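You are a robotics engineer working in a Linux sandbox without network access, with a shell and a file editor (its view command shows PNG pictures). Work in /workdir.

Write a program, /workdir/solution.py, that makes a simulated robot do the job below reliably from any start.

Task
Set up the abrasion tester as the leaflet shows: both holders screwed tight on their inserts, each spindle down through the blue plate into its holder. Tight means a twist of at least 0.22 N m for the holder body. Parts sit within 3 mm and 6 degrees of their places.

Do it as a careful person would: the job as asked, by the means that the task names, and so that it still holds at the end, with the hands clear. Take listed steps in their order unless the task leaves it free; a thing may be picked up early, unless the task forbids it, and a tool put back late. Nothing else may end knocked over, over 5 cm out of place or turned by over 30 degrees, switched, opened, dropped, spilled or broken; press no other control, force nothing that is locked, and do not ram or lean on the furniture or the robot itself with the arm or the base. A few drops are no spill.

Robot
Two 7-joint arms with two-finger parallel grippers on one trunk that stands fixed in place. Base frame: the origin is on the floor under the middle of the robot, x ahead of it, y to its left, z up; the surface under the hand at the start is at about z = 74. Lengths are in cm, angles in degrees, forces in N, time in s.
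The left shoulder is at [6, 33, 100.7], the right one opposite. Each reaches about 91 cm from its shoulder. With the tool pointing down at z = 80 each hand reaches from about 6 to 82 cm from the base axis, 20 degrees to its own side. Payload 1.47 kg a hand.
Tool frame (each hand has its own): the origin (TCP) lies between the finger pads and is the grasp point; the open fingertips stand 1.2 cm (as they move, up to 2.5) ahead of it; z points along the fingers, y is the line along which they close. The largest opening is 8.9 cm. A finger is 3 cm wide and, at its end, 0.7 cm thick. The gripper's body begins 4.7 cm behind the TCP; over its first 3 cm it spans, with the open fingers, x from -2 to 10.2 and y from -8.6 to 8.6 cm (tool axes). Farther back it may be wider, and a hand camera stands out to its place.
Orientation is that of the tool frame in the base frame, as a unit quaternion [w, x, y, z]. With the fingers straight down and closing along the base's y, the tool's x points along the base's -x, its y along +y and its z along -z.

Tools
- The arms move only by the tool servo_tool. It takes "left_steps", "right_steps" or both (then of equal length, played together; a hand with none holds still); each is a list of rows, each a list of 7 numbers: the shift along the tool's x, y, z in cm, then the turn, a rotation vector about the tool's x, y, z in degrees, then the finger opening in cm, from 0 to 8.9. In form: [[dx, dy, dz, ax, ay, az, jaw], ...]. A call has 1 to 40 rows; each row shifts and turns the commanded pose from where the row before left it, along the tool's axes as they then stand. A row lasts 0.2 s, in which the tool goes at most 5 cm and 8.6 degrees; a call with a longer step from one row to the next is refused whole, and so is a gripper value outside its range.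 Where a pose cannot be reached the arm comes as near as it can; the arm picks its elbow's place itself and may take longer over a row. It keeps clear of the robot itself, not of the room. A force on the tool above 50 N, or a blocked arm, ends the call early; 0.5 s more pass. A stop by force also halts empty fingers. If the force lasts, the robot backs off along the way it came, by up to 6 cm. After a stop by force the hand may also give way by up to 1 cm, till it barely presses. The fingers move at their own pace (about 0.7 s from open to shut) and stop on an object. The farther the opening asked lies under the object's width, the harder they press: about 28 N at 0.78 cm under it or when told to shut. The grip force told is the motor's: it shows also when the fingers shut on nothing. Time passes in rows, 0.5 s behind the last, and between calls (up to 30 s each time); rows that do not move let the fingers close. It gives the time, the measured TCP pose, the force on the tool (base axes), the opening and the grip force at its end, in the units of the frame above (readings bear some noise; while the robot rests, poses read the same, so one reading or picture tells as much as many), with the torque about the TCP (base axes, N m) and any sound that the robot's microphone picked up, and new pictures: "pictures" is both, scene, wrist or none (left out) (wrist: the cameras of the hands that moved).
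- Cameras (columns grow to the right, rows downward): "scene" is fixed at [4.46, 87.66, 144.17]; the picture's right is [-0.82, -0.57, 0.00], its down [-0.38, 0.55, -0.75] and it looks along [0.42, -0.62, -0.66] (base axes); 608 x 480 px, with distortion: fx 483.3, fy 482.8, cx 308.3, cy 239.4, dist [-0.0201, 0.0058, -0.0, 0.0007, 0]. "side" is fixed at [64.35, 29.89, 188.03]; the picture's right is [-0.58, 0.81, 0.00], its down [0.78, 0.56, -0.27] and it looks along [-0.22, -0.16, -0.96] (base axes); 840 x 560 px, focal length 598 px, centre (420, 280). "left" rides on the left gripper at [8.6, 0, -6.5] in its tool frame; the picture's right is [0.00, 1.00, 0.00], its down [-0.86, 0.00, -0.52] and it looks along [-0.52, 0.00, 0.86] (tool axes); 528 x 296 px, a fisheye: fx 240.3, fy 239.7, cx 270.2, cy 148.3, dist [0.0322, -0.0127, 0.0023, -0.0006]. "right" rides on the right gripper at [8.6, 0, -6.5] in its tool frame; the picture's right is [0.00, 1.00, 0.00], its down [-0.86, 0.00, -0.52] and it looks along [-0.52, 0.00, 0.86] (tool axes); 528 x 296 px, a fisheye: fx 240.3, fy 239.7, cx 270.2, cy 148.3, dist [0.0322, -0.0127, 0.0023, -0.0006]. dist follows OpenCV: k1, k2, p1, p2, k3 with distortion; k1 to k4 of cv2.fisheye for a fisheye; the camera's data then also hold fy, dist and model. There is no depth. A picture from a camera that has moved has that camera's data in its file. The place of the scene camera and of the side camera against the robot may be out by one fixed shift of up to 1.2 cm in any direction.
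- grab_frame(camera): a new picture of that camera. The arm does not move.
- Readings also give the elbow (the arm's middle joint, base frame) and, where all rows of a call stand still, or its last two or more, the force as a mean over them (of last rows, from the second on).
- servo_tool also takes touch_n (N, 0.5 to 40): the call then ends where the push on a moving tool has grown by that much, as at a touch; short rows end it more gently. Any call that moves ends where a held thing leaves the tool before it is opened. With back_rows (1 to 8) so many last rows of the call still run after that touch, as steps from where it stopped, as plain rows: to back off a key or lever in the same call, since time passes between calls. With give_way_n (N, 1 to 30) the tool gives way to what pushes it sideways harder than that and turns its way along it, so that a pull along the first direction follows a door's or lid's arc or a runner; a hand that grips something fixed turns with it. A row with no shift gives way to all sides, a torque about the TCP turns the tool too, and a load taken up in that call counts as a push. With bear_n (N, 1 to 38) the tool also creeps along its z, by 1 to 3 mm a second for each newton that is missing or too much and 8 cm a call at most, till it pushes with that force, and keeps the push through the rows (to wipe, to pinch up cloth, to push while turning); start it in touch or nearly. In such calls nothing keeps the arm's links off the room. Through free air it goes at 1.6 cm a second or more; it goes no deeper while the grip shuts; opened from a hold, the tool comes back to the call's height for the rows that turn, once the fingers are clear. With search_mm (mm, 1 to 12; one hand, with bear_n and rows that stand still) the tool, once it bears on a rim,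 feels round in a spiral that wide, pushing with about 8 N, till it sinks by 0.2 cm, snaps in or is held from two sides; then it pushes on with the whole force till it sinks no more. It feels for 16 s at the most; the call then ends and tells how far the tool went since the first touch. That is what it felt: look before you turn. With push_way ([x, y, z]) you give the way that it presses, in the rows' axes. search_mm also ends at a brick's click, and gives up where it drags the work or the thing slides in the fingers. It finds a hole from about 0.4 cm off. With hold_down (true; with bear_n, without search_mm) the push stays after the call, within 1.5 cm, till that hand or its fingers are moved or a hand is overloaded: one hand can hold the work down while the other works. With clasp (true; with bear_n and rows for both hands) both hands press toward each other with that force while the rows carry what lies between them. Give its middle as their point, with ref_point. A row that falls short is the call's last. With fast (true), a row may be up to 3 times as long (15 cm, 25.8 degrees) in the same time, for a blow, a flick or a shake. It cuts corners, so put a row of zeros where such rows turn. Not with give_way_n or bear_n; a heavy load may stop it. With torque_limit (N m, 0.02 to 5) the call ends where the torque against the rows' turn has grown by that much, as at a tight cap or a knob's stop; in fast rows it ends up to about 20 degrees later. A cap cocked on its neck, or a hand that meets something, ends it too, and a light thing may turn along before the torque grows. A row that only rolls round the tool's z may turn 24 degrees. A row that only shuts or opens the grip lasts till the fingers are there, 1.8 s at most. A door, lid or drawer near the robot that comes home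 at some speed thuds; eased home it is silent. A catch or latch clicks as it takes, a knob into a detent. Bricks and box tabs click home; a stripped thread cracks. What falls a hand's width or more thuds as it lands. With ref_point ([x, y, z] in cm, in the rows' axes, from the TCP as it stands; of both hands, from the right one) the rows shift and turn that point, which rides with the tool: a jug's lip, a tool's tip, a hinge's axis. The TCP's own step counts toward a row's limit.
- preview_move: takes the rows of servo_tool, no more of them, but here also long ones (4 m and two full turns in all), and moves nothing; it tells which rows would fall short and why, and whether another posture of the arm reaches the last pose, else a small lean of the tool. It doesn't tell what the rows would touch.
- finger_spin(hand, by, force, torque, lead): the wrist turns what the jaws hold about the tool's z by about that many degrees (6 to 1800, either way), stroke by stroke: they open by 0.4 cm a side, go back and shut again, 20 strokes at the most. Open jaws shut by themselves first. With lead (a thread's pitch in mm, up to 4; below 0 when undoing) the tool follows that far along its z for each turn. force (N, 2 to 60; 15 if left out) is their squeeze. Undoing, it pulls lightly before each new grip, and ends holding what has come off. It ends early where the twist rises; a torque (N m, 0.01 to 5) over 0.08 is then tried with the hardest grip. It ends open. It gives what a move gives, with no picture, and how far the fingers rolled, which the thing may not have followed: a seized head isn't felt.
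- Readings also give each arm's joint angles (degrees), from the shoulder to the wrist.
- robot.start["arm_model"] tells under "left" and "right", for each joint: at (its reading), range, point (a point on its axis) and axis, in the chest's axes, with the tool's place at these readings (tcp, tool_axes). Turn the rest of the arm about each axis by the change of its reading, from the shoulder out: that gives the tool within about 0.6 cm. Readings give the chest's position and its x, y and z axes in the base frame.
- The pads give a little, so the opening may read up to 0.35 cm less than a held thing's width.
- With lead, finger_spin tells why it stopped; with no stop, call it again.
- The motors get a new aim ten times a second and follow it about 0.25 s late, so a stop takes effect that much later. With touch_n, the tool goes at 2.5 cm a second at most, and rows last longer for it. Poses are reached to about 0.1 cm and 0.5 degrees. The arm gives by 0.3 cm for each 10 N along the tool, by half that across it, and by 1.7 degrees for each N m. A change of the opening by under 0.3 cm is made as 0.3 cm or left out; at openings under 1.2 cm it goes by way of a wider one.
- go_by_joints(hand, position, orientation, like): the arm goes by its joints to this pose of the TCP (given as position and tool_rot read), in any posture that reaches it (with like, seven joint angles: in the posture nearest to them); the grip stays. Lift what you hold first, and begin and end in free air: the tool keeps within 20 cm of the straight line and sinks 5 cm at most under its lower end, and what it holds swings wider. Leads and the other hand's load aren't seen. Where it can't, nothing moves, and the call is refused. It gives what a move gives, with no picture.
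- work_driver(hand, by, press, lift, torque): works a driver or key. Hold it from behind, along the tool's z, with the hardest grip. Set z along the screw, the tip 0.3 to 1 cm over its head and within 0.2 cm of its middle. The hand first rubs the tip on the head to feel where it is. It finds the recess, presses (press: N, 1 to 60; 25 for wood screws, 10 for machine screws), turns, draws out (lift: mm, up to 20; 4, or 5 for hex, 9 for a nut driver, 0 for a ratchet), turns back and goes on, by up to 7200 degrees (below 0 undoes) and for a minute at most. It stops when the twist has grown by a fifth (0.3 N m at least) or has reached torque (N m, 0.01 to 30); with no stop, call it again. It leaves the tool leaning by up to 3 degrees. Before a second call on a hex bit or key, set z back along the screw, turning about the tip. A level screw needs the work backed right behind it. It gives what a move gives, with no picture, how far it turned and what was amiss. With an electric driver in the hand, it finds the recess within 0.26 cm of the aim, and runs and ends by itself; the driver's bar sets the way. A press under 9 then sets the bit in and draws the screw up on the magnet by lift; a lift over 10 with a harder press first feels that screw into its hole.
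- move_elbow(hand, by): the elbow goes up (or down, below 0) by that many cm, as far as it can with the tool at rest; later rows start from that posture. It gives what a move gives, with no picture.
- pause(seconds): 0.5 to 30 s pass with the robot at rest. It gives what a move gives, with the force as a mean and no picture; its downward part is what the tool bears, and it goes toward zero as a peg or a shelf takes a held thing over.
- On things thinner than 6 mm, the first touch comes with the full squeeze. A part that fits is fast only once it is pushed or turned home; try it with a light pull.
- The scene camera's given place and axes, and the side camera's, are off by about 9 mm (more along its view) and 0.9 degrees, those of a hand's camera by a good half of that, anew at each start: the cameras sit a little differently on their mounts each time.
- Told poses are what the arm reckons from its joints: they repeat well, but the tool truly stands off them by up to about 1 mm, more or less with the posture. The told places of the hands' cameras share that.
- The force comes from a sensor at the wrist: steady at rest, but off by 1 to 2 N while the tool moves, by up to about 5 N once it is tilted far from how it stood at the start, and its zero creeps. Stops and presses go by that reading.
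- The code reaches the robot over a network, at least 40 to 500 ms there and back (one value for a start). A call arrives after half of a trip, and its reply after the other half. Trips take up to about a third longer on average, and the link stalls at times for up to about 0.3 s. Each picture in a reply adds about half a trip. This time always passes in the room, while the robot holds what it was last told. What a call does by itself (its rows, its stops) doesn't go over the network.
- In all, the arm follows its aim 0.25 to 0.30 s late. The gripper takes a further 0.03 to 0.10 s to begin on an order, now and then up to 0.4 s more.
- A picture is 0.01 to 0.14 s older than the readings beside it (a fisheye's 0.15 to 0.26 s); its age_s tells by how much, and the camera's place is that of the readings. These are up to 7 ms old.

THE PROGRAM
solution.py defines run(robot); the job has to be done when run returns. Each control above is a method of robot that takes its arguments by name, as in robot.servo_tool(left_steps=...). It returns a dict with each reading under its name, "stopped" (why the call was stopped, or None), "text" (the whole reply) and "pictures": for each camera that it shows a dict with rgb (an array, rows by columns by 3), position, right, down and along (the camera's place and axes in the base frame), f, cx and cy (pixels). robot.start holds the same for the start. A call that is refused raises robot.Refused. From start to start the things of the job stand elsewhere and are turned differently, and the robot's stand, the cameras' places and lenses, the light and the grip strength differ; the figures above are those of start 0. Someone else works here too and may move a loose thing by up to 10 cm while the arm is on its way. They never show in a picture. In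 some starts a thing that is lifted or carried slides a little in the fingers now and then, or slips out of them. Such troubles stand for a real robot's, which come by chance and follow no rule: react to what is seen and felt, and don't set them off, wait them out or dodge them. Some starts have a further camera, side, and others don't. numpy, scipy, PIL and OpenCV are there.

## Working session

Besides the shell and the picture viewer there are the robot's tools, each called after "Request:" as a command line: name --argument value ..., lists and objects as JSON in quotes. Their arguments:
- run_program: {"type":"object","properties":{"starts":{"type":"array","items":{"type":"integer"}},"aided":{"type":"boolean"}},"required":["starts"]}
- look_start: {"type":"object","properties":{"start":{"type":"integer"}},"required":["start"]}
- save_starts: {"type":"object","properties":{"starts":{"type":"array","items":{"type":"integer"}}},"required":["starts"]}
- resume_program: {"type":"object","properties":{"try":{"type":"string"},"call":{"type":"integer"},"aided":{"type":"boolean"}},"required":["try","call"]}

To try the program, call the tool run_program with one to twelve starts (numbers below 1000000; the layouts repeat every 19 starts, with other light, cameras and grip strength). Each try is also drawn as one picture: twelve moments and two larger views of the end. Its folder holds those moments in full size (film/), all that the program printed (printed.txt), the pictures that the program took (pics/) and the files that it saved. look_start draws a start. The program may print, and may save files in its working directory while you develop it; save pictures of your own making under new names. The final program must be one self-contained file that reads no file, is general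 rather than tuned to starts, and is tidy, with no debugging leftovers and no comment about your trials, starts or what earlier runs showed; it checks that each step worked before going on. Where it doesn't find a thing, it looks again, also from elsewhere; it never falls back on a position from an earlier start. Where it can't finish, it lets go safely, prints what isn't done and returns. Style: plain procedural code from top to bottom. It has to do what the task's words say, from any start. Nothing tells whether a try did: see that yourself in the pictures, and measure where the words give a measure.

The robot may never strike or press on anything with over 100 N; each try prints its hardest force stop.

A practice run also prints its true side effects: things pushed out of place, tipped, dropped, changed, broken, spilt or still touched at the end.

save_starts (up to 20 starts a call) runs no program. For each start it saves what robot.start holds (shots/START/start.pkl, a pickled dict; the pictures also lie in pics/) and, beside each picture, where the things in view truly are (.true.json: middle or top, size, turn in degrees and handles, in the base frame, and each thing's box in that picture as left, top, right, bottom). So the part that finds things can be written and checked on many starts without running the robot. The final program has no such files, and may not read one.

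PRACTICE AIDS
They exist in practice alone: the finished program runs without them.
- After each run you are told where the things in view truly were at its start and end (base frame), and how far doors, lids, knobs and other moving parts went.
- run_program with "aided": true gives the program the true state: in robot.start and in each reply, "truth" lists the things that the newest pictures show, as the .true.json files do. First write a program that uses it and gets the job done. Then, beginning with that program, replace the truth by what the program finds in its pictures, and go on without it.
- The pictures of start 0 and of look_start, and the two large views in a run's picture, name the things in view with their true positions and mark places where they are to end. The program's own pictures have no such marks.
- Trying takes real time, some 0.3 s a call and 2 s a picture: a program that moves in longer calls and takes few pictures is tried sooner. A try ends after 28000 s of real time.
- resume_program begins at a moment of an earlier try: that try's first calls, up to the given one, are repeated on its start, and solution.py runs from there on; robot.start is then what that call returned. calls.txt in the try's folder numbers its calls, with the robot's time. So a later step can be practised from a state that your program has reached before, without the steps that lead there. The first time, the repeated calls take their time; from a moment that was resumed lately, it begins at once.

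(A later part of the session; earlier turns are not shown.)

```bash
cd /workdir; cat survey.py aided.py vw.py dev.py
```

```text
# ---------------------------------------------------------------- surveying the bench

def camera_over(hand, point, yaw, lean, distance):
    """The TCP's place when the camera looks at the point from that far."""
    picture = state["robot"].start["pictures"][hand]
    w, x, y, z = state["robot"].start[hand + "_tool_rot"]
    into_tool = Rotation.from_quat([x, y, z, w]).inv()
    seen = np.array(picture["position"]) + distance * np.array(picture["along"]) - state["robot"].start[hand + "_position"]
    return point - attitude(yaw, lean).apply(into_tool.apply(seen))


def view_of(hand, point, turn, lean, distance):
    """A picture of that point, from as near to the wanted pose as the arm comes."""
    yaw = bearing(hand, point) + turn
    position = camera_over(hand, point, yaw, lean, distance)
    position[2] = max(position[2], BENCH + 16)
    outward = about_z(bearing(hand, point)).apply([1, 0, 0])
    while stretch(hand, position, attitude(yaw, lean)) > 61:
        position -= outward
    while stretch(hand, position, attitude(yaw, lean)) < 22:
        position += outward
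    position[2] = max(position[2], clear_height(hand, position, attitude(yaw, lean)))
    try:
        travel(hand, position, yaw, lean)
    except Trouble:
        play(hand, still(2))
    return look(hand)


def sweep(shift=0.0):
    """Pictures of the whole bench from straight above."""
    views = []
    for hand, spots in (("right", [(40, -28), (72, -28), (70, 2), (40, 2)]), ("left", [(40, 28), (72, 28), (70, 60), (40, 60)])):
        take_turn(hand)
        state["jaw"][hand] = 8.9
        for x, y in spots:
            point = np.array([x - shift, y + shift, BENCH])
            views.append(view_of(hand, point, -bearing(hand, point), 31, 40))
        if hand not in state["bench tint"]:
            state["bench tint"][hand] = bench_tint(views[-4:])
    for view in views:
        view["colours"] = colours(view)
    return views


def views_of_base(hand, base):
    take_turn(hand)
    poses = (0, 31, 24), (0, 0, 24), (75, 10, 24), (140, 0, 30), (140, -12, 25), (-75, 10, 24), (-140, 0, 24)
    return [view_of(hand, placed_at(base, [0, 0, 6]), *pose) for pose in poses]


def things_of(kind):
    return [thing for thing in state["things"] if thing["kind"] == kind]


def take_stock(views):
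    """Lists all that stands on the bench; returns the kinds of which something is missing."""
    known = [t for t in state["things"] if t["kind"] in ("base", "spindle") or t.get("set")]
    missing = []
    for kind, count in COUNTS.items():
        count -= sum(t["kind"] == kind for t in known)
        found = find_on_bench(views, kind, count, known) if count else []
        known += found
        missing += [kind] * (count - len(found))
    state["things"] = known
    return missing


def survey():
    """Finds the base, calibrates both hand cameras on it, and finds everything else."""
    views = []
    for shift in SWEEP_SHIFTS:
        views += sweep(shift)
        state["things"] = find_on_bench(views, "base", 1, [], 0.45)
        if state["things"]:
            base = state["things"][0]
            for kind in ("leaflet", "stand"):
                state["things"] += find_on_bench(views, kind, 1, state["things"])
            if calibrate(views + views_of_base("left", base) + views_of_base("right", base), base) > 0.6:
                break
    else:
        raise GiveUp("the tester's base was not found")
    for view in views:
        view["clear"] = clear_pixels(view)
    for shift in SWEEP_SHIFTS[1:]:
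        if not take_stock(views):
            break
        views += sweep(shift)
    else:
        take_stock(views)
    state["things"] += [dict(kind="spindle", at=placed_at(stand, [x, 0, STAND_TOP]), yaw=0.0)
                        for stand in things_of("stand") for x in SOCKETS]


def find_again(hand, thing):
    """Looks for a thing that is not where it was: nearby first, then all over the bench."""
    others = [t for t in state["things"] if t is not thing]
    state["jaw"][hand] = 8.9
    views = [view_of(hand, thing["at"], turn, 20, 32) for turn in (40, -40)]
    found = find_on_bench(views, thing["kind"], 1, others, centre=thing["at"][:2], half_size=(14, 14))
    for shift in SWEEP_SHIFTS:
        if found:
            break
        views += sweep(shift)
        found = find_on_bench(views, thing["kind"], 1, others)
    if not found:
        raise GiveUp(f"a {thing['kind']} is nowhere to be seen")
    thing.update(found[0])


import pickle, sys
LOG = {}
NAMES = {'clamp ring': 'ring', 'specimen cup': 'cup', 'pressing insert': 'insert', 'holder body': 'body', 'steel ball': 'ball',
         'guide plate': 'plate', 'spindle': 'spindle', 'loading weight': 'weight', 'abrasion tester base': 'base', 'spindle stand': 'stand', 'leaflet': 'leaflet'}
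np.set_printoptions(precision=2, suppress=True, linewidth=200, legacy='1.25')
def note(*a):
    if 'out' not in LOG: LOG['out'] = open('out.txt', 'w', buffering=1)
    print('%d %.0f' % (LOG.get('n', 0), state['reply']['time']), *a, file=LOG['out'])
def caller(k=2): return sys._getframe(k).f_code.co_name
_command = command
def command(name, **a):
    t = state['reply']['time']; j = {h: reading(h, 'joint angles').round() for h in HANDS}
    LOG['n'] = LOG.get('n', 0) + 1
    r = _command(name, **a)
    odd = [l for l in r['text'].split('\n') if 'out of reach' in l or 'sound' in l or 'heard' in l]
    if odd or (r['stopped'] and 'touch_n' not in a and 'torque_limit' not in a): note('ODD', name, r['stopped'], odd)
    if name != 'servo_tool': note(name, a['hand'], j[a['hand']], reading(a['hand'], 'joint angles').round(), '%.1fs' % (r['time'] - t))
    return r
_look = look
class Grab:
    def __init__(self, robot): self.robot = robot
    def __getattr__(self, k): return getattr(self.robot, k)
    def grab_frame(self, camera):
        LOG['n'] = LOG.get('n', 0) + 1
        LOG['r'] = self.robot.grab_frame(camera=camera); return LOG['r']
def look(hand):
    if not isinstance(state['robot'], Grab): state['robot'] = Grab(state['robot'])
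    view = _look(hand); r = LOG['r']
    if 'f' not in LOG: LOG['f'] = open('views.pkl', 'wb')
    p = dict(r['pictures'][hand]); p['png'] = cv2.imencode('.png', p.pop('rgb'))[1]
    pos, rot = tool_pose(hand)
    pickle.dump(dict(tag=caller(), hand=hand, pic=p, truth=r.get('truth'), pos=pos, quat=rot.as_quat(), gap=view['gap'], time=state['reply']['time'], joints=reading(hand, 'joint angles'), call=LOG['n'], state=snapshot()), LOG['f']); LOG['f'].flush()
    T = view['truth'] = r.get('truth') or []
    old = LOG.get('T')
    if old and [t['name'] for t in old] == [t['name'] for t in T]:
        for a, b in zip(old, T):
            if np.linalg.norm(np.subtract(a['centre'], b['centre'])) > .18 and (NAMES[a['name']] != LOG.get('kind') or caller() in ('pick', 'view_of')): note('MOVED', a['name'], a['centre'], b['centre'], b['tilt'])
    LOG['T'] = T
    return view
def snapshot(): return {k: v for k, v in state.items() if k not in ('robot', 'reply')}
_measure = measure
def measure(view, thing, free, span=0.6):
    m = _measure(view, thing, free, span)
    c = [t for t in view.get('truth') or [] if NAMES[t['name']] == thing['kind']]
    more = ''
    if c:
        t = min(c, key=lambda t: np.linalg.norm(t['centre'] - m['at']))
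        foot = np.array(t['centre']) - [0, 0, PARTS[thing['kind']]['height'] / 2 if thing['kind'] in PARTS else 5.4]
        more = 'err %s tilt %s' % (m['at'] - foot, t['tilt'])
    note('  see', caller(), thing['kind'], m['at'] - thing['at'], 'sh %.2f' % m['share'], more)
    return m
def noisy(cls):
    def init(self, *a): Exception.__init__(self, *a); note(type(self).__name__.upper(), *a)
    cls.__init__ = init
noisy(Trouble); noisy(GiveUp)
def logged(name, after=None, before=None):
    f = globals()[name]
    def g(*a, **k):
        if before: before(*a, **k)
        r = f(*a, **k)
        if after: after(r, *a, **k)
        return r
    globals()[name] = g
def plan_note(thing, goal, g):
    LOG['kind'] = thing['kind']
    note('plan', thing['kind'], thing['at'].round(1), goal['at'].round(1), g['hand'], 'lean', g['lean'], 'yaws %.0f %.0f cost %.1f' % (g['take_yaw'], g['leave_yaw'], g['cost']), reading(g['hand'], 'joint angles').round())
logged('serve', before=plan_note)
logged('calibrate', lambda r, *a: note('calibrated %.2f' % r, state['correction']))
logged('take_stock', lambda r, *a: note('missing', r))
logged('find_again', lambda r, h, t: note('found', t['kind'], t['at'], t.get('score')))
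logged('lower_into_place', lambda r, h, p, *a: note('  lowered', r, reading(h, 'position') - p, reading(h, 'wrist_force'), reading(h, 'finger_gap')))
logged('tighten', lambda r, h, n: note('  tight', r, LOG.get('pz', 0) - n[2]))
logged('push', lambda r, h, *a: LOG.update(pz=reading(h, 'position')[2]))
logged('aim', lambda r, t, g: note('  aim slide %.2f' % r, [(x['centre'], x['tilt']) for x in LOG['T'] if NAMES[x['name']] == 'ring'] if t['kind'] == 'ring' else ''))
import pickle, cv2, numpy as np, glob
def views(run):
    path = glob.glob('/workdir/runs/%03d_*/views.pkl' % run)[0] if isinstance(run, int) else run
    out = []
    with open(path, 'rb') as f:
        while True:
            try: v = pickle.load(f)
            except Exception: break
            v['pic']['rgb'] = cv2.imdecode(v['pic'].pop('png'), 1)
            out.append(v)
    return out
def sheet(ims, name, cols=3, scale=1):
    ims = [cv2.resize(i, None, fx=scale, fy=scale, interpolation=cv2.INTER_CUBIC) if scale != 1 else i for i in ims]
    h = max(i.shape[0] for i in ims); w = max(i.shape[1] for i in ims)
    rows = -(-len(ims) // cols)
    S = np.zeros((rows * (h + 2), cols * (w + 2), 3), np.uint8)
    for k, i in enumerate(ims):
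        if i.ndim == 2: i = np.dstack([i] * 3)
        r, c = divmod(k, cols); S[r * (h + 2):r * (h + 2) + i.shape[0], c * (w + 2):c * (w + 2) + i.shape[1]] = i
    cv2.imwrite('/workdir/v/' + name + '.png', S[..., ::-1])
from vw import *
import itertools, time
from scipy.spatial.transform import Rotation
exec(open('/workdir/motion.py').read() + open('/workdir/vision.py').read())
NAMES = {'clamp ring': 'ring', 'specimen cup': 'cup', 'pressing insert': 'insert', 'holder body': 'body', 'steel ball': 'ball',
         'guide plate': 'plate', 'spindle': 'spindle', 'loading weight': 'weight', 'abrasion tester base': 'base', 'spindle stand': 'stand', 'leaflet': 'leaflet'}
def conv(t):
    return dict(kind=NAMES[t['name']], at=np.array([*t['centre'][:2], t['foot_top_z'][0]], float), yaw=float(t['yaw']), tilt=t['tilt'], centre=np.array(t['centre']))
def mk(v):
    w = {k: (np.array(x) if isinstance(x, list) else x) for k, x in v['pic'].items()}
    w.update({k: x for k, x in v.items() if k not in ('pic', 'truth')})
    w.update(tool=(v['pos'], Rotation.from_quat(v['quat'])), truth=[conv(t) for t in v['truth'] or []])
    return w
def open_run(f, n=None):
    V = [mk(v) for v in views(f)[:n]]
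    state.update(correction={h: np.zeros(6) for h in HANDS}, things=[])
    state['bench tint'] = {h: bench_tint([v for v in V[:8] if v['hand'] == h]) for h in HANDS}
    return V
def prep(V):
    for v in V: v['clear'] = clear_pixels(v); v['colours'] = colours(v)
FS = sorted(glob.glob('/workdir/runs/02[234]*/views.pkl'))
def overlay(v, edges, sc=3, pad=15, reach=2, box=None):
    im = cv2.resize(v['rgb'], None, fx=sc, fy=sc, interpolation=cv2.INTER_CUBIC)
    uv = project(v, edges[:, 0]); u = (uv + .5) * sc - .5
    px, n, ok = nearest_edges(v, edges, reach, None)
    for a, b, o in zip(u, (px + .5) * sc - .5, ok):
        cv2.circle(im, tuple(np.round(a).astype(int)), 1, (0, 255, 0) if o else (255, 0, 255), -1)
    if box: 
        c = u.mean(0); lo = np.clip(c - box * sc, 0, None).astype(int); hi = (c + box * sc).astype(int)
    else: lo = np.clip(u.min(0) - pad * sc, 0, None).astype(int); hi = (u.max(0) + pad * sc).astype(int)
    return im[lo[1]:hi[1], lo[0]:hi[0]]
def put(edges, t): return about_z(t['yaw']).apply(edges.reshape(-1, 3)).reshape(-1, 2, 3) + t['at']
def load25(s):
    f = '/workdir/runs/025_start%d/views.pkl' % s
    V = [mk(v) for v in views(f)]
    b, c, tint = pickle.load(open('/workdir/cal25.pkl', 'rb'))[f]
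    state.update(correction=c, things=[b], base=b); state['bench tint'] = tint
    return V
def zoom(v, p, h=40, sc=5, edges=None):
    u = project(v, np.array([p], float))[0].round().astype(int)
    im = cv2.copyMakeBorder(v['rgb'], h, h, h, h, cv2.BORDER_CONSTANT)
    im = cv2.resize(im[u[1]:u[1] + 2 * h, u[0]:u[0] + 2 * h], None, fx=sc, fy=sc, interpolation=cv2.INTER_CUBIC)
    if edges is not None:
        for a in (project(v, edges[:, 0]) - u + h + .5) * sc - .5: cv2.circle(im, tuple(np.round(a).astype(int)), 1, (0, 255, 0), -1)
    return im
def true_of(v, kind=None):
    kind = kind or v['kind']
    at = v['at'] if 'at' in v else v['tool'][0] + v['tool'][1].apply(v['in_tool'])
    t = dict(min([t for t in v['truth'] if t['kind'] == kind], key=lambda t: np.linalg.norm(t['at'] - at)))
    return t if np.linalg.norm(t['at'] - at) < 2.5 else None
```

```bash
cd /workdir/runs; for s in 39 44 50; do echo "=== $s"; grep -v "^[0-9]* [0-9]*   see" 030_start$s/out.txt | cut -c1-190 | tail -42; done
```

```text
=== 39
90 234 plan ring [49.8 45.2 74. ] [52.2 28.8 77.4] left lean 0 yaws 20 0 cost 0.0 [-17.  37.  20.  88. -14.  57.   7.]
100 252   aim slide 0.00 [([52.2, 28.9, 83.6], 1), ([67.8, 29.0, 78.1], 0)]
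105 262   lowered True [0.07 0.02 0.04] [-0.3 -0.8 -0.2] 0.91
109 267 plan cup [ 51.8 -17.5  74. ] [67.8 29.1 78.8] left lean 0 yaws 310 300 cost 1.4 [-22.  10.  21. 128.  -5.  43.   2.]
111 274 ODD move_elbow None ['left hand out of reach, approached as far as the arm can: row 1']
111 274 move_elbow left [ 30.  55.  32.  61. -27.  70.  10.] [ 34.  53.  24.  62. -20.  69.   7.] 1.4s
121 292   aim slide 0.00 
123 297   lowered True [ 0.06 -0.01 -0.02] [ 0.1 -0.5  0.2] 4.81
127 302 plan cup [ 81.  -16.8  74. ] [52.2 28.8 78.8] right lean 20 yaws 10 60 cost 14.4 [-58. -18.   5. 126.   2.  73.  -2.]
130 316 ODD move_elbow None ['right hand out of reach, approached as far as the arm can: row 1']
130 316 move_elbow right [  4.  58.  32.  30. -30.  76.   9.] [  4.  58.  32.  30. -30.  76.   9.] 1.2s
134 324 TROUBLE the fingers met something on the way to the cup
138 333 ODD move_elbow None ['right hand out of reach, approached as far as the arm can: row 1']
138 333 move_elbow right [-18.  50.  48.  64. -25.  62. -31.] [-10.  44.  32.  65. -10.  60. -38.] 1.4s
141 337 found cup [ 80.95 -16.67  74.  ] 0.8807718
141 337 plan cup [ 80.9 -16.7  74. ] [52.2 28.8 78.8] right lean 20 yaws 0 60 cost 17.4 [ 14.  41.   4.  64. -19.  62.  51.]
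146 348 TROUBLE the fingers met something on the way to the cup
150 357 ODD move_elbow None ['right hand out of reach, approached as far as the arm can: row 1']
150 357 move_elbow right [ -8.  44.  29.  64.  -8.  60. -39.] [ -4.  42.  21.  65.  -1.  60. -42.] 1.3s
153 362 found cup [ 80.94 -16.67  74.  ] 0.881011
153 362 plan cup [ 80.9 -16.7  74. ] [52.2 28.8 78.8] right lean 20 yaws 0 60 cost 20.4 [ 20.  41.  -6.  65. -11.  60.  47.]
158 372 TROUBLE the fingers met something on the way to the cup
164 385 found cup [ 80.99 -16.67  74.  ] 0.8943633
164 385 plan cup [ 81.  -16.7  74. ] [52.2 28.8 78.8] right lean 20 yaws 0 60 cost 23.3 [ 20.  41.  -7.  64. -11.  60.  48.]
169 395 TROUBLE the fingers met something on the way to the cup
175 408 found cup [ 80.97 -16.66  74.  ] 0.8783164
175 408 plan cup [ 81.  -16.7  74. ] [52.2 28.8 78.8] right lean 20 yaws 0 60 cost 26.3 [ 20.  42.  -7.  63. -10.  61.  47.]
180 418 TROUBLE the fingers met something on the way to the cup
186 431 found cup [ 80.96 -16.68  74.  ] 0.8833401
186 431 plan cup [ 81.  -16.7  74. ] [52.2 28.8 78.8] right lean 20 yaws 0 60 cost 29.4 [ 20.  42.  -7.  63. -10.  61.  47.]
191 441 TROUBLE the fingers met something on the way to the cup
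197 454 found cup [ 80.96 -16.68  74.  ] 0.8924504
197 454 plan cup [ 81.  -16.7  74. ] [52.2 28.8 78.8] right lean 20 yaws 0 60 cost 32.4 [ 20.  41.  -7.  64. -10.  61.  47.]
202 464 TROUBLE the fingers met something on the way to the cup
208 476 found cup [ 80.97 -16.65  74.  ] 0.87600404
208 476 plan cup [ 81.  -16.7  74. ] [52.2 28.8 78.8] right lean 20 yaws 0 60 cost 35.3 [ 21.  42.  -8.  63. -10.  61.  47.]
213 487 TROUBLE the fingers met something on the way to the cup
219 499 found cup [ 80.98 -16.66  74.  ] 0.8845735
219 499 GIVEUP a cup could not be set in its place
221 507 ODD move_elbow None ['right hand out of reach, approached as far as the arm can: row 1']
221 507 move_elbow right [ -8. -23. -37. 125. -14.  74.  12.] [-21. -20. -26. 125.  -9.  73.   8.] 1.4s
222 509 go_by_joints right [-21. -20. -26. 125.  -9.  73.   8.] [-58. -18.   6. 126.   2.  72.  -2.] 1.9s
=== 44
592 1092 move_elbow left [-22. -11.  30. 137.  22.  52. -92.] [-22. -11.  30. 137.  22.  52. -92.] 0.8s
593 1092   aim slide 0.00 
595 1097   lowered True [ 0.03 -0.   -0.05] [ 0.   1.4 -2.8] 1.6
599 1102 plan spindle [ 54.9 -15.   74.6] [43.7 15.1 81.7] right lean 0 yaws 60 50 cost 0.8 [-57. -18.   5. 126.   2.  72.  -2.]
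602 1114 ODD move_elbow None ['right hand out of reach, approached as far as the arm can: row 1']
602 1114 move_elbow right [-15.  10.  38.  97.  -6.  75. -35.] [-15.  10.  38.  97.  -6.  75. -35.] 0.9s
611 1130 ODD move_elbow None ['right hand out of reach, approached as far as the arm can: row 1']
611 1130 move_elbow right [ 23.  34.  42.  75. -22.  79.  14.] [ 29.  31.  33.  76. -17.  78.  11.] 1.0s
612 1130   aim slide 0.00 
617 1141   lowered True [-0.02  0.05  0.01] [ 0.8 -0.1  0.1] 0.8
621 1146 MOVED pressing insert [43.8, 15.0, 80.0] [43.6, 15.0, 80.0] 0
621 1146 plan spindle [ 55.4 -10.4  74.6] [42.6 30.7 81.7] left lean 0 yaws 320 0 cost 1.2 [-68. -19.  15. 126.   5.  73.  -4.]
623 1153 go_by_joints right [-25. -20. -23. 125.  -8.  73.   8.] [-58. -18.   6. 126.   2.  73.  -2.] 1.4s
625 1160 ODD move_elbow None ['left hand out of reach, approached as far as the arm can: row 1']
625 1160 move_elbow left [ 23.  52.  52.  40. -39.  99.  14.] [ 32.  46.  23.  42. -17.  94.   7.] 1.3s
633 1174 ODD servo_tool stopped in row 9 (left hand): the held thing left the tool; the commanded pose is now the measured one []
633 1174 TROUBLE the spindle slipped out
638 1181 MOVED spindle [55.3, -10.6, 79.4] [52.6, 3.8, 76.2] 68
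640 1185 found spindle [53.83  2.52 74.  ] 0.9999605
640 1185 plan spindle [53.8  2.5 74. ] [42.6 30.7 81.7] left lean 0 yaws 330 0 cost 0.0 [ 16.   0.  11. 122.  20.  45. -57.]
643 1190 TROUBLE the spindle is not where it was
649 1199 found spindle [56.83 -0.23 74.6 ] 0.9999607
649 1199 plan spindle [56.8 -0.2 74.6] [42.6 30.7 81.7] left lean 0 yaws 330 0 cost 0.0 [ 16.  10.  13. 111.  15.  46. -53.]
652 1204 TROUBLE the spindle is not where it was
658 1214 found spindle [57.33 -2.73 74.6 ] 0.9999569
658 1214 plan spindle [57.3 -2.7 74.6] [42.6 30.7 81.7] left lean 0 yaws 320 0 cost 0.1 [ 16.  17.  15. 101.  13.  49. -51.]
661 1218 TROUBLE the spindle is not where it was
667 1228 found spindle [57.33 -4.98 74.6 ] 0.9999561
667 1228 plan spindle [57.3 -5.  74.6] [42.6 30.7 81.7] left lean 0 yaws 320 0 cost 0.5 [ 18.  20.  15.  96.  12.  50. -50.]
670 1233 TROUBLE the spindle is not where it was
676 1242 found spindle [57.08 -7.73 74.6 ] 0.999956
676 1242 plan spindle [57.1 -7.7 74.6] [42.6 30.7 81.7] left lean 0 yaws 320 0 cost 1.1 [ 21.  23.  14.  92.  11.  52. -49.]
679 1247 TROUBLE the spindle is not where it was
685 1257 found spindle [ 56.83 -11.73  74.6 ] 0.99995583
685 1257 plan spindle [ 56.8 -11.7  74.6] [42.6 30.7 81.7] left lean 12 yaws 320 320 cost 1.4 [ 22.  26.  16.  88.   8.  52. -47.]
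688 1262 TROUBLE the spindle is not where it was
694 1272 found spindle [ 56.83 -13.98  74.6 ] 0.9999564
694 1272 plan spindle [ 56.8 -14.   74.6] [42.6 30.7 81.7] left lean 12 yaws 320 320 cost 1.6 [ 24.  32.  18.  80.   6.  55. -46.]
697 1277 TROUBLE the spindle is not where it was
703 1286 found spindle [ 56.58 -13.98  74.6 ] 0.9999544
703 1286 GIVEUP a spindle could not be set in its place
705 1294 go_by_joints left [-24. -20. -23. 125.  -8.  74.   7.] [-57. -18.   5. 126.   2.  73.  -2.] 1.6s
=== 50
111 248 plan cup [46.  5. 74.] [56.  19.2 78.8] left lean 0 yaws 290 330 cost 0.1 [-21.  15.  14. 121.  -5.  45.   5.]
113 254 ODD move_elbow None ['left hand out of reach, approached as far as the arm can: row 1']
113 254 move_elbow left [  1.  15.  35. 123. -12.  45. -26.] [  1.  15.  35. 123. -12.  45. -26.] 1.0s
125 271   aim slide 0.06 
130 278   lowered True [ 0.11 -0.08  0.02] [0.2 0.3 0.3] 4.76
134 283 plan cup [73.  25.2 74. ] [56.  34.8 78.8] left lean 12 yaws 350 30 cost 1.4 [ -6.  18.  23. 115.  -9.  49.  -8.]
148 305   aim slide 0.00 
153 312   lowered True [0.05 0.01 0.02] [0.  0.9 0.1] 4.72
157 317 plan insert [51.8 -2.5 74. ] [56.1 19.1 79.1] left lean 0 yaws 320 340 cost 0.0 [ -5.   9.   4. 129. -12.  33.  39.]
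167 335   aim slide 0.00 
169 339   lowered True [ 0.01 -0.05  0.05] [-0.5  0.2 -0.1] 1.23
173 344 TROUBLE the insert is not in its place
184 369 ODD move_elbow None ['right hand out of reach, approached as far as the arm can: row 1']
184 369 move_elbow right [-44.  11.  52. 108. -20.  36.  19.] [-44.  11.  52. 108. -20.  36.  19.] 1.1s
187 374 ODD move_elbow None ['right hand out of reach, approached as far as the arm can: row 1']
187 374 move_elbow right [  3.  31.  44.  80. -48.  58.  58.] [ 35.  25.  -1.  82. -22.  49.  46.] 1.7s
192 385 ODD move_elbow None ['right hand out of reach, approached as far as the arm can: row 1']
192 385 move_elbow right [ 28. -46. -57. 121. -37.  89.  34.] [-21. -21. -26. 123.  -9.  76.   8.] 1.7s
194 387 go_by_joints right [-21. -20. -26. 125.  -9.  74.   8.] [-58. -18.   5. 126.   2.  72.  -2.] 1.7s
205 408 go_by_joints left [-76. -20.  21. 126.   8.  73.  -7.] [-58. -18.   5. 125.   2.  73.  -2.] 1.3s
207 414 ODD move_elbow None ['right hand out of reach, approached as far as the arm can: row 1']
207 414 move_elbow right [-14. -86.  31. 160.  34.  72.  -4.] [ 25. -72.  10. 162.  -6.  62.  32.] 1.6s
214 425 ODD move_elbow None ['right hand out of reach, approached as far as the arm can: row 1']
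214 425 move_elbow right [ 45. -10.  25. 121. -29.  60.  83.] [ 45. -10.  25. 121. -29.  60.  83.] 1.1s
217 432 ODD move_elbow None ['right hand out of reach, approached as far as the arm can: row 1']
217 432 move_elbow right [ 29. -47. -57. 121. -38.  89.  34.] [ -8. -24. -36. 124. -14.  76.  12.] 1.5s
219 435 go_by_joints right [ -8. -23. -37. 125. -14.  75.  12.] [-57. -18.   5. 126.   2.  73.  -1.] 1.9s
223 443 ODD move_elbow None ['left hand out of reach, approached as far as the arm can: row 1']
223 443 move_elbow left [-38.  -6.  35. 122.   7.  31.  -6.] [-38.  -6.  35. 122.   7.  31.  -6.] 1.1s
230 456 ODD move_elbow None ['left hand out of reach, approached as far as the arm can: row 1']
230 456 move_elbow left [-83. -21.  27. 123.  10.  76.  -9.] [-83. -21.  27. 123.  10.  76.  -9.] 1.1s
232 458 go_by_joints left [-83. -21.  27. 125.  10.  74.  -9.] [-58. -18.   5. 126.   2.  73.  -2.] 1.5s
236 466 ODD move_elbow None ['right hand out of reach, approached as far as the arm can: row 1']
236 466 move_elbow right [-28.  21.  32.  93. -17.  38.  10.] [-28.  21.  32.  93. -17.  38.  10.] 1.1s
239 471 ODD move_elbow None ['right hand out of reach, approached as far as the arm can: row 1']
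239 471 move_elbow right [  9.  32.  26.  75. -36.  52.  44.] [ 18.  30.  12.  76. -26.  49.  40.] 1.3s
244 481 ODD move_elbow None ['right hand out of reach, approached as far as the arm can: row 1']
244 481 move_elbow right [  6. -29. -46. 123. -21.  79.  19.] [-14. -22. -31. 123. -12.  76.  10.] 1.4s
246 484 go_by_joints right [-14. -22. -32. 125. -12.  74.  10.] [-58. -18.   5. 126.   2.  73.  -2.] 1.8s
248 489 ODD move_elbow None ['left hand out of reach, approached as far as the arm can: row 1']
248 489 move_elbow left [-20. -52.  35. 150.  30.  47.  -4.] [ 11. -43.   9. 152.  -5.  41.  22.] 1.6s
255 500 GIVEUP a insert is nowhere to be seen
```

```bash
cd /workdir/runs; sed -n 1,400p 030_start39/out.txt | awk '$1>=127 && $1<=147' | cut -c1-200; echo; awk '$1>=157 && $1<=175' 030_start50/out.txt | cut -c1-200; for s in 48 42 53 43; do echo "=== $s"; grep -v "move_elbow\|go_by_joints" 030_start$s/out.txt | cut -c1-170 | awk '/plan body/{f=1} f' | head -40; done
```

```text
127 302   see check_placed cup [ 0.06 -0.04  0.  ] sh 0.79 err [0.04 0.02 0.  ] tilt 0
127 302 plan cup [ 81.  -16.8  74. ] [52.2 28.8 78.8] right lean 20 yaws 10 60 cost 14.4 [-58. -18.   5. 126.   2.  73.  -2.]
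130 316 ODD move_elbow None ['right hand out of reach, approached as far as the arm can: row 1']
130 316 move_elbow right [  4.  58.  32.  30. -30.  76.   9.] [  4.  58.  32.  30. -30.  76.   9.] 1.2s
132 320   see pick cup [-0.05  0.08  0.  ] sh 0.70 err [-0.05  0.23  0.  ] tilt 0
134 324 TROUBLE the fingers met something on the way to the cup
138 333 ODD move_elbow None ['right hand out of reach, approached as far as the arm can: row 1']
138 333 move_elbow right [-18.  50.  48.  64. -25.  62. -31.] [-10.  44.  32.  65. -10.  60. -38.] 1.4s
141 337 found cup [ 80.95 -16.67  74.  ] 0.8807718
141 337 plan cup [ 80.9 -16.7  74. ] [52.2 28.8 78.8] right lean 20 yaws 0 60 cost 17.4 [ 14.  41.   4.  64. -19.  62.  51.]
144 344   see pick cup [-0.01  0.    0.  ] sh 0.83 err [-0.06  0.23  0.  ] tilt 0
146 348 TROUBLE the fingers met something on the way to the cup

157 317   see check_placed cup [-0.   -0.03  0.  ] sh 0.73 err [-0.01 -0.07  0.  ] tilt 0
157 317 plan insert [51.8 -2.5 74. ] [56.1 19.1 79.1] left lean 0 yaws 320 340 cost 0.0 [ -5.   9.   4. 129. -12.  33.  39.]
160 323   see pick insert [-0.05 -0.06  0.  ] sh 0.90 err [0.   0.04 0.05] tilt 0
167 335   see aim cup [-0.01 -0.02  0.  ] sh 0.84 err [ 0.01 -0.07  0.  ] tilt 0
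167 335   aim slide 0.00 
169 339   lowered True [ 0.01 -0.05  0.05] [-0.5  0.2 -0.1] 1.23
173 344   see check_placed insert [-0.1  -0.01  0.  ] sh 0.53 err [-0.09  0.03  0.05] tilt 0
173 344 TROUBLE the insert is not in its place
=== 48
210 470 plan body [ 47.5 -29.5  74. ] [51.1  9.4 79.9] right lean 0 yaws 0 40 cost 0.0 [-57. -18.   5. 126.   2.  73.  -1.]
215 485   see pick body [-0.11  0.01  0.  ] sh 0.84 err [-0.01  0.01  0.05] tilt 0
222 499   see aim cup [-0.06 -0.01  0.  ] sh 0.79 err [0.02 0.05 0.  ] tilt 0
222 499   see aim body [ 0.    0.   -0.02] sh 0.72 err [ 0.06 -0.05  0.04] tilt 0
222 499   aim slide 0.02 
225 506   lowered True [-0.05  0.04 -0.  ] [1.  1.2 0.9] 2.2
229 511 MOVED pressing insert [51.0, 9.2, 80.0] [51.0, 9.5, 80.0] 0
229 511   see check_placed body [0.02 0.1  0.  ] sh 0.81 err [0.05 0.05 0.05] tilt 0
236 530   see look_at_holder base [ 0.01 -0.07  0.  ] sh 0.90 err [ 0.09 -0.12  0.  ] tilt 0
236 530   see look_at_holder body [ 0.01 -0.11  0.  ] sh 0.85 err [ 0.06 -0.06  0.05] tilt 0
324 728   tight True 0.13204583504007417
345 761 MOVED specimen cup [51.0, 9.4, 79.5] [51.1, 9.1, 79.5] 0
345 761 MOVED pressing insert [51.0, 9.5, 80.0] [51.0, 9.1, 80.0] 0
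345 761   see look_at_holder base [ 0.04 -0.06  0.  ] sh 0.88 err [ 0.12 -0.1   0.  ] tilt 0
345 761   see look_at_holder body [ 0.07 -0.08  0.  ] sh 0.81 err [ 0.04 -0.1   0.  ] tilt 0
345 761 plan body [80.5 -7.5 74. ] [51.1 24.6 79.9] right lean 28 yaws 20 50 cost 5.3 [-57. -18.   5. 126.   2.  73.  -2.]
350 778   see pick body [-0.18 -0.    0.  ] sh 0.84 err [ 29.22 -16.6   -5.55] tilt 0
359 796   see aim cup [-0.06  0.1   0.  ] sh 0.60 err [0.02 0.04 0.  ] tilt 0
359 796   see aim body [ 0.    0.   -0.03] sh 0.73 err [-0.03 15.52  4.9 ] tilt 0
359 796   aim slide 0.03 
364 805   lowered True [-0.07  0.04  0.01] [0.6 0.6 0. ] 2.05
368 810 MOVED pressing insert [51.0, 24.6, 80.0] [50.9, 24.8, 80.0] 0
368 810   see check_placed body [-0.03  0.08  0.  ] sh 0.54 err [-0.12 15.71  0.35] tilt 0
368 810 TROUBLE the body is not in its place
452 979 GIVEUP a body is nowhere to be seen
=== 42
201 436 plan body [ 61.  -28.2  74. ] [50.9 14.2 79.9] right lean 0 yaws 0 50 cost 1.1 [-37. -19. -12. 126.  -4.  73.   3.]
206 451   see pick body [ 0.18 -0.12  0.  ] sh 0.84 err [-6.72 -9.27  0.05] tilt 0
214 466   see aim cup [0.02 0.02 0.  ] sh 0.70 err [-0.15  0.07  0.  ] tilt 0
214 466   see aim body [ 0.    0.   -0.07] sh 0.55 err [-16.83  33.3   10.24] tilt 0
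214 466   aim slide 0.07 
216 471   lowered True [ 0.03  0.01 -0.06] [ 0.   0.1 -0.6] 2.2
220 476   see check_placed body [-0.01  0.04  0.  ] sh 0.78 err [-16.96  33.31   5.95] tilt 0
225 492   see look_at_holder base [ 0.07 -0.03  0.  ] sh 0.93 err [0.   0.02 0.  ] tilt 0
225 492   see look_at_holder body [0.09 0.   0.  ] sh 0.84 err [-16.87  33.31   5.95] tilt 0
312 686   tight True 0.01204583504008383
330 714   see look_at_holder base [ 0.06 -0.07  0.  ] sh 0.93 err [-0.   -0.02  0.  ] tilt 0
330 714   see look_at_holder body [-0.07  0.01  0.  ] sh 0.77 err [-16.99  33.34   5.6 ] tilt 0
330 714 plan body [ 67.8 -19.   74. ] [51.1 29.8 79.9] right lean 28 yaws 10 50 cost 5.3 [-43. -20.  -8. 126.  -3.  73.   2.]
335 730   see pick body [ 0.04 -0.01  0.  ] sh 0.95 err [-0.11  0.09  0.05] tilt 0
346 749   see aim cup [-0.21  0.11  0.  ] sh 0.71 err [-0.18  0.06  0.  ] tilt 0
346 749   see aim body [ 0.    0.   -0.03] sh 0.55 err [-0.08 -0.01  0.02] tilt 1
346 749   aim slide 0.03 
351 758   lowered True [0.05 0.08 0.21] [-0.3 -0.4 -0.1] 2.04
355 763 MOVED specimen cup [51.1, 29.9, 79.5] [51.2, 29.7, 79.5] 0
355 763 MOVED pressing insert [51.1, 29.9, 80.0] [51.3, 29.6, 80.0] 0
355 763   see check_placed body [ 0.2  -0.15  0.  ] sh 0.62 err [-0.08  0.11  0.05] tilt 0
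355 763 TROUBLE the body is not in its place
440 929 GIVEUP a body is nowhere to be seen
=== 53
212 415 plan body [ 38. -18.  74.] [48.3 23.5 79.9] left lean 0 yaws 300 350 cost 0.0 [-58. -18.   6. 126.   2.  73.  -1.]
218 434   see pick body [-0.12 -0.09  0.  ] sh 0.85 err [ 0.88 -6.09  0.05] tilt 0
226 448   see aim cup [-0.02  0.07  0.  ] sh 0.79 err [-0.    0.05  0.  ] tilt 0
226 448   see aim body [0.   0.   0.01] sh 0.71 err [11.35 35.43 10.64] tilt 0
226 448   aim slide 0.00 
231 456   lowered True [0.02 0.07 0.04] [0.  0.3 0.2] 2.05
235 460   see check_placed body [-0.    0.09  0.  ] sh 0.81 err [11.29 35.65  5.95] tilt 0
242 477   see look_at_holder base [-0.09 -0.07  0.  ] sh 0.80 err [-0.03 -0.07  0.  ] tilt 0
242 477   see look_at_holder body [-0.02 -0.06  0.  ] sh 0.87 err [11.27 35.59  5.95] tilt 0
333 658   tight True 0.08204583504007701
354 687   see look_at_holder base [-0.06 -0.06  0.  ] sh 0.84 err [-0.   -0.06  0.  ] tilt 0
354 687   see look_at_holder body [-0.16 -0.07  0.  ] sh 0.82 err [11.17 35.4   5.6 ] tilt 0
372 714   see look_at_holder base [-0.04 -0.03  0.  ] sh 0.86 err [ 0.02 -0.03  0.  ] tilt 0
372 714   see look_at_holder body [-0.1  -0.06  0.  ] sh 0.79 err [11.23 35.41  5.6 ] tilt 0
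372 714 plan body [ 37. -12.  74.] [33.  23.1 79.9] right lean 0 yaws 30 60 cost 0.0 [-36. -18. -13. 125.  -4.  73.   4.]
377 728   see pick body [0.06 0.01 0.  ] sh 0.84 err [0.06 0.01 0.05] tilt 0
387 743   see aim cup [-0.03  0.05  0.  ] sh 0.81 err [0.06 0.01 0.  ] tilt 0
387 743   see aim body [ 0.    0.   -0.05] sh 0.73 err [0.02 0.08 0.04] tilt 0
387 743   aim slide 0.05 
392 751   lowered True [ 0.01  0.08 -0.03] [ 0.3  1.3 -0.4] 2.05
396 756   see check_placed body [0.09 0.03 0.  ] sh 0.80 err [0.06 0.04 0.05] tilt 0
399 760   see look_at_holder base [0.09 0.01 0.  ] sh 0.91 err [0.15 0.01 0.  ] tilt 0
399 760   see look_at_holder body [0.04 0.03 0.  ] sh 0.81 err [0.1  0.07 0.05] tilt 0
494 944 ODD servo_tool stopped in row 4 (right hand): the arm was blocked; the commanded pose is now the measured one []
494 944 TROUBLE the push on the holder was stopped
=== 43
210 460 plan body [ 39.5 -32.2  74. ] [52.6  5.1 79.9] right lean 0 yaws 0 40 cost 0.4 [ 19.  25.  23. 106. -15.  39.   9.]
213 466   see pick body [ 0.18 -0.01  0.  ] sh 0.89 err [-0.02  0.04  0.05] tilt 0
220 481 ODD servo_tool stopped in row 18 (right hand): the held thing left the tool; the commanded pose is now the measured one []
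220 481 TROUBLE the body slipped out
225 489 MOVED holder body [39.7, -32.3, 75.6] [44.9, -10.2, 75.6] 180
246 534 found body [ 45.  -10.5  74. ] 0.8969127
246 534 plan body [ 48.5 -30.5  74. ] [52.6  5.1 79.9] right lean 0 yaws 0 40 cost 0.0 [-34. -19. -15. 126.  -5.  73.   5.]
251 548   see pick body [0.04 0.12 0.  ] sh 0.93 err [  3.64 -20.18   0.05] tilt 180
260 564   see aim cup [0.03 0.16 0.  ] sh 0.81 err [0.07 0.09 0.  ] tilt 0
260 564   see aim body [ 0.    0.   -0.11] sh 0.67 err [ 7.68 15.3  10.54] tilt 180
260 564   aim slide 0.11 
262 569   lowered True [0.05 0.04 0.21] [-0.6 -0.6 -0.1] 2.03
266 574   see check_placed body [0.01 0.01 0.  ] sh 0.81 err [ 7.79 15.5   5.95] tilt 180
273 594   see look_at_holder base [ 0.04 -0.02  0.  ] sh 0.88 err [ 0.11 -0.04  0.  ] tilt 0
273 594   see look_at_holder body [ 0.02 -0.09  0.  ] sh 0.86 err [ 7.8  15.41  5.95] tilt 180
371 812   tight True 0.09204583504008212
392 845 MOVED specimen cup [52.7, 5.3, 79.5] [52.8, 5.0, 79.5] 0
392 845 MOVED pressing insert [52.7, 5.2, 80.0] [52.8, 4.9, 80.0] 0
392 845   see look_at_holder base [-0.01 -0.03  0.  ] sh 0.85 err [ 0.06 -0.05  0.  ] tilt 0
392 845   see look_at_holder body [-0.02 -0.06  0.  ] sh 0.87 err [ 7.84 15.1   5.6 ] tilt 180
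392 845 plan body [ 45.  -10.5  74. ] [51.9 20.5 79.9] left lean 0 yaws 310 340 cost 0.0 [  6.  21.  29. 106. -12.  56.  53.]
396 853   see pick body [0.02 0.14 0.  ] sh 0.39 err [ 0.12 -0.16  0.05] tilt 180
396 853 TROUBLE the body is not where it was
403 866 found body [ 44.75 -10.    74.  ] 0.9828396
403 866 plan body [ 44.8 -10.   74. ] [51.9 20.5 79.9] left lean 0 yaws 310 340 cost 0.0 [  8.  16.  39. 107.   5.  46. -46.]
407 874   see pick body [-0.53  0.6   0.  ] sh 0.57 err [-0.68  0.8   0.05] tilt 180
407 874 TROUBLE the body is not where it was
414 887 found body [ 44.75 -10.    74.  ] 0.9847643
414 887 plan body [ 44.8 -10.   74. ] [51.9 20.5 79.9] left lean 0 yaws 310 340 cost 0.0 [ 13.  14.  34. 108.   8.  46. -48.]
417 893   see pick body [-0.54  0.58  0.  ] sh 0.60 err [-0.69  0.78  0.05] tilt 180
417 893 TROUBLE the body is not where it was
424 907 found body [ 44.75 -10.    74.  ] 0.9806452
424 907 plan body [ 44.8 -10.   74. ] [51.9 20.5 79.9] left lean 0 yaws 310 340 cost 0.0 [ 14.  13.  32. 109.   9.  46. -48.]
427 913   see pick body [-0.54  0.61  0.  ] sh 0.62 err [-0.69  0.81  0.05] tilt 180
427 913 TROUBLE the body is not where it was
434 927 found body [ 44.75 -10.    74.  ] 0.9784719
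434 927 plan body [ 44.8 -10.   74. ] [51.9 20.5 79.9] left lean 0 yaws 310 340 cost 0.0 [ 18.  13.  28. 109.  10.  46. -49.]
437 933   see pick body [-0.51  0.6   0.  ] sh 0.60 err [-0.66  0.8   0.05] tilt 180
437 933 TROUBLE the body is not where it was
444 946 found body [ 44.75 -10.    74.  ] 0.98255944
```

```bash
cd /workdir/runs; ls 030_start39 030_start39/film; sed -n 130,137p 030_start39/calls.txt | cut -c1-600; echo; sed -n 488,497p 030_start53/calls.txt | cut -c1-500; echo;  sed -n 218,222p 030_start43/calls.txt | cut -c1-500; sed -n 631,635p 030_start44/calls.txt | cut -c1-500; grep -l "left the tool" */out.txt; grep -h "ODD servo" 030*/out.txt | cut -c1-200
```

```text
030_start39:
calls.txt
film
film.png
out.txt
pics
printed.txt
solution.py
views.pkl

030_start39/film:
00_0s.png
01_26s.png
02_54s.png
03_86s.png
04_117s.png
05_138s.png
06_203s.png
07_242s.png
08_309s.png
09_362s.png
10_454s.png
11_509s.png
130 316.2 s move_elbow
131 319.7 s servo_tool
132 320.1 s grab_frame
133 322.1 s servo_tool
134 324.0 s servo_tool
135 325.7 s servo_tool
136 327.4 s servo_tool
137 331.5 s servo_tool

488 934.7 s servo_tool
489 936.1 s servo_tool
490 937.6 s servo_tool
491 939.0 s servo_tool
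492 940.5 s servo_tool
493 942.0 s servo_tool
494 943.9 s servo_tool
495 945.5 s servo_tool
496 947.0 s servo_tool
497 954.3 s servo_tool

218 475.2 s servo_tool
219 477.0 s servo_tool
220 481.2 s servo_tool
221 482.9 s servo_tool
222 484.6 s servo_tool
631 1169.1 s servo_tool
632 1171.3 s servo_tool
633 1173.5 s servo_tool
634 1175.1 s servo_tool
635 1176.5 s servo_tool
013_start8/out.txt
030_start38/out.txt
030_start41/out.txt
030_start43/out.txt
030_start44/out.txt
030_start51/out.txt
523 1032 ODD servo_tool stopped in row 5 (left hand): the held thing left the tool; the commanded pose is now the measured one []
524 1032 ODD servo_tool stopped in row 1 (left hand): the held thing left the tool; the commanded pose is now the measured one []
217 400 ODD servo_tool stopped in row 5 (right hand): the held thing left the tool; the commanded pose is now the measured one []
220 481 ODD servo_tool stopped in row 18 (right hand): the held thing left the tool; the commanded pose is now the measured one []
369 688 ODD servo_tool None ['left hand out of reach, approached as far as the arm can: row 24 (row 24: the arm is stretched; short by 1.5 cm and 2.0 degrees)']
371 690 ODD servo_tool None ['left hand out of reach, approached as far as the arm can: row 1 (row 1: the arm is stretched; short by 1.4 cm and 0.0 degrees)']
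633 1174 ODD servo_tool stopped in row 9 (left hand): the held thing left the tool; the commanded pose is now the measured one []
343 651 ODD servo_tool stopped in row 1 (left hand): the force on the tool passed its limit at 50 N (the readings are from after the stop); the commanded pose is now the measured one []
511 1022 ODD servo_tool stopped in row 31 (right hand): the held thing left the tool; the commanded pose is now the measured one []
494 944 ODD servo_tool stopped in row 4 (right hand): the arm was blocked; the commanded pose is now the measured one []
```

```bash
cd /workdir/runs; f(){ echo "== $1"; awk -v a=$2 -v b=$3 '$1>=a && $1<=b' 030_start$1/out.txt | grep -v "move_elbow\|go_by" | cut -c1-200; }; f 38 510 560; f 41 205 250; f 51 500 540; f 45 325 365; grep -h "MOVED" 030*/out.txt | grep -v "insert\|cup" | cut -c1-150
```

```text
== 38
511 1011   lowered True [-0.07 -0.04 -0.02] [0.  0.6 0.1] 1.89
515 1016 plan plate [64.2 45.2 74. ] [54.7 17.7 83.6] left lean 0 yaws 444 364 cost 1.7 [15. 36.  4. 80. -3. 65. -1.]
518 1022   see pick plate [-0.08 -0.31  0.  ] sh 0.88 err [ 0.02 -0.11  0.  ] tilt 0
523 1032 ODD servo_tool stopped in row 5 (left hand): the held thing left the tool; the commanded pose is now the measured one []
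523 1032 TROUBLE the plate slipped out
524 1032 ODD servo_tool stopped in row 1 (left hand): the held thing left the tool; the commanded pose is now the measured one []
527 1038 MOVED guide plate [64.1, 45.0, 75.6] [64.4, 45.0, 75.6] 0
529 1042 found plate [64.14 44.93 74.  ] 0.88200855
529 1042 plan plate [64.1 44.9 74. ] [54.7 17.7 83.6] left lean 0 yaws 444 364 cost 4.7 [-12.  14.  -4. 104.  20.  49. -56.]
532 1050   see pick plate [ 0.23 -0.07  0.  ] sh 0.89 err [-0.03 -0.14  0.  ] tilt 0
541 1066   see aim plate [0.   0.   0.12] sh 0.80 err [-0.1   0.    0.07] tilt 0
541 1066   aim slide 0.00 
546 1074   lowered True [-0.04 -0.06  0.09] [-0.6 -1.8 -4.3] 1.6
550 1080   see check_placed plate [-0.03 -0.11  0.  ] sh 0.88 err [-0.03  0.01 -0.  ] tilt 0
550 1080 plan spindle [ 68.4 -22.2  74.6] [46.7 19.9 81.7] right lean 12 yaws 40 50 cost 1.8 [-30. -19. -19. 126.  -6.  73.   6.]
555 1093   see pick spindle [0.07 0.12 0.  ] sh 0.79 err [-0.03  0.22 -0.  ] tilt 0
== 41
205 377   see check_placed insert [-0.03 -0.11  0.  ] sh 0.86 err [-0.01  0.04  0.05] tilt 0
205 377 plan body [ 58.5 -32.5  74. ] [54.1  4.3 79.9] right lean 0 yaws 0 40 cost 0.0 [-49. -18.  -2. 125.  -1.  73.   1.]
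209 389   see pick body [-0.   -0.16  0.  ] sh 0.84 err [ 18.1  -37.06   0.05] tilt 0
217 400 ODD servo_tool stopped in row 5 (right hand): the held thing left the tool; the commanded pose is now the measured one []
217 400 TROUBLE the body slipped out
224 411 found body [ 58.5  -32.22  74.  ] 0.97055316
224 411 plan body [40.5  4.5 74. ] [53.8 19.8 79.9] left lean 0 yaws 320 340 cost 0.0 [-46. -18.  -5. 126.  -2.  73.   1.]
229 424   see pick body [-0.14 -0.09  0.  ] sh 0.88 err [-0.04  0.01  0.05] tilt 0
236 435   see aim cup [-0.   -0.02  0.  ] sh 0.89 err [ 0.02 -0.01  0.  ] tilt 0
236 435   see aim body [0.   0.   0.13] sh 0.59 err [ 0.08 -0.03  0.15] tilt 0
236 435   aim slide 0.00 
238 439   lowered True [ 0.07  0.   -0.01] [ 0.6  0.1 -0.2] 2.16
242 444   see check_placed body [0.04 0.   0.  ] sh 0.79 err [ 0.06 -0.1   0.05] tilt 0
245 448   see look_at_holder base [ 0.06 -0.07  0.  ] sh 0.87 err [ 0.   -0.12  0.  ] tilt 0
245 448   see look_at_holder body [-0.03 -0.04  0.  ] sh 0.83 err [ 0.03 -0.15  0.05] tilt 0
== 51
502 1000 plan ball [66.5  0.2 74. ] [35.  35.7 81.6] right lean 36 yaws 110 70 cost 9.4 [ 34.  36.  27.  90. -21.  39.   7.]
506 1008   see pick ball [-0.01 -0.01  0.  ] sh 0.83 err [ 0.19 -0.06  0.05] tilt 0
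511 1022 ODD servo_tool stopped in row 31 (right hand): the held thing left the tool; the commanded pose is now the measured one []
511 1022 TROUBLE the ball slipped out
515 1028 MOVED steel ball [66.3, 0.3, 74.9] [36.3, 61.5, 74.9] 66
539 1075 found ball [36.25 61.5  74.  ] 0.9547889
539 1075 plan ball [36.2 61.5 74. ] [35.  35.7 81.6] left lean 0 yaws 40 10 cost 1.0 [-47. -30.  -5. 141.  27.  52. -66.]
== 45
327 629   tight True -0.007954164959926402
343 651 ODD servo_tool stopped in row 1 (left hand): the force on the tool passed its limit at 50 N (the readings are from after the stop); the commanded pose is now the measured one []
347 656 MOVED specimen cup [41.5, 14.9, 79.5] [41.6, 14.6, 79.5] 0
347 656 MOVED pressing insert [41.5, 14.9, 80.0] [41.5, 14.6, 80.0] 0
347 656   see look_at_holder base [ 0.05 -0.1   0.  ] sh 0.87 err [ 0.06 -0.06  0.  ] tilt 0
347 656   see look_at_holder body [-0.04 -0.14  0.  ] sh 0.85 err [ 5.16 39.84  5.6 ] tilt 0
347 656 plan body [ 36.2 -25.2  74. ] [57.  13.3 79.9] left lean 0 yaws 300 340 cost 0.6 [  3.  -8.  24. 138.   4.  49.  42.]
351 663   see pick body [ 0.13 -0.02  0.  ] sh 0.86 err [-0.02  0.03  0.05] tilt 0
361 678   see aim cup [-0.01  0.01  0.  ] sh 0.81 err [-0.01  0.02  0.  ] tilt 0
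361 678   see aim body [0.   0.   0.04] sh 0.68 err [-0.03  0.02  0.08] tilt 0
361 678   aim slide 0.00 
527 1038 MOVED guide plate [64.1, 45.0, 75.6] [64.4, 45.0, 75.6] 0
91 231 MOVED clamp ring [47.0, 50.4, 74.7] [49.5, 56.8, 74.7] 0
225 489 MOVED holder body [39.7, -32.3, 75.6] [44.9, -10.2, 75.6] 180
573 1055 MOVED spindle [55.7, -10.5, 79.4] [55.4, -10.6, 79.4] 0
573 1055 MOVED spindle [55.4, -15.1, 79.4] [55.1, -15.2, 79.4] 0
638 1181 MOVED spindle [55.3, -10.6, 79.4] [52.6, 3.8, 76.2] 68
95 239 MOVED clamp ring [46.2, 63.8, 74.7] [42.5, 58.2, 74.7] 0
515 1028 MOVED steel ball [66.3, 0.3, 74.9] [36.3, 61.5, 74.9] 66
630 1216 MOVED guide plate [62.8, 60.3, 78.6] [62.9, 60.4, 75.6] 0
675 1296 MOVED holder body [52.4, 25.0, 81.2] [52.7, 25.0, 81.2] 0
69 173 MOVED clamp ring [38.2, 75.0, 74.7] [39.9, 68.5, 74.7] 0
```

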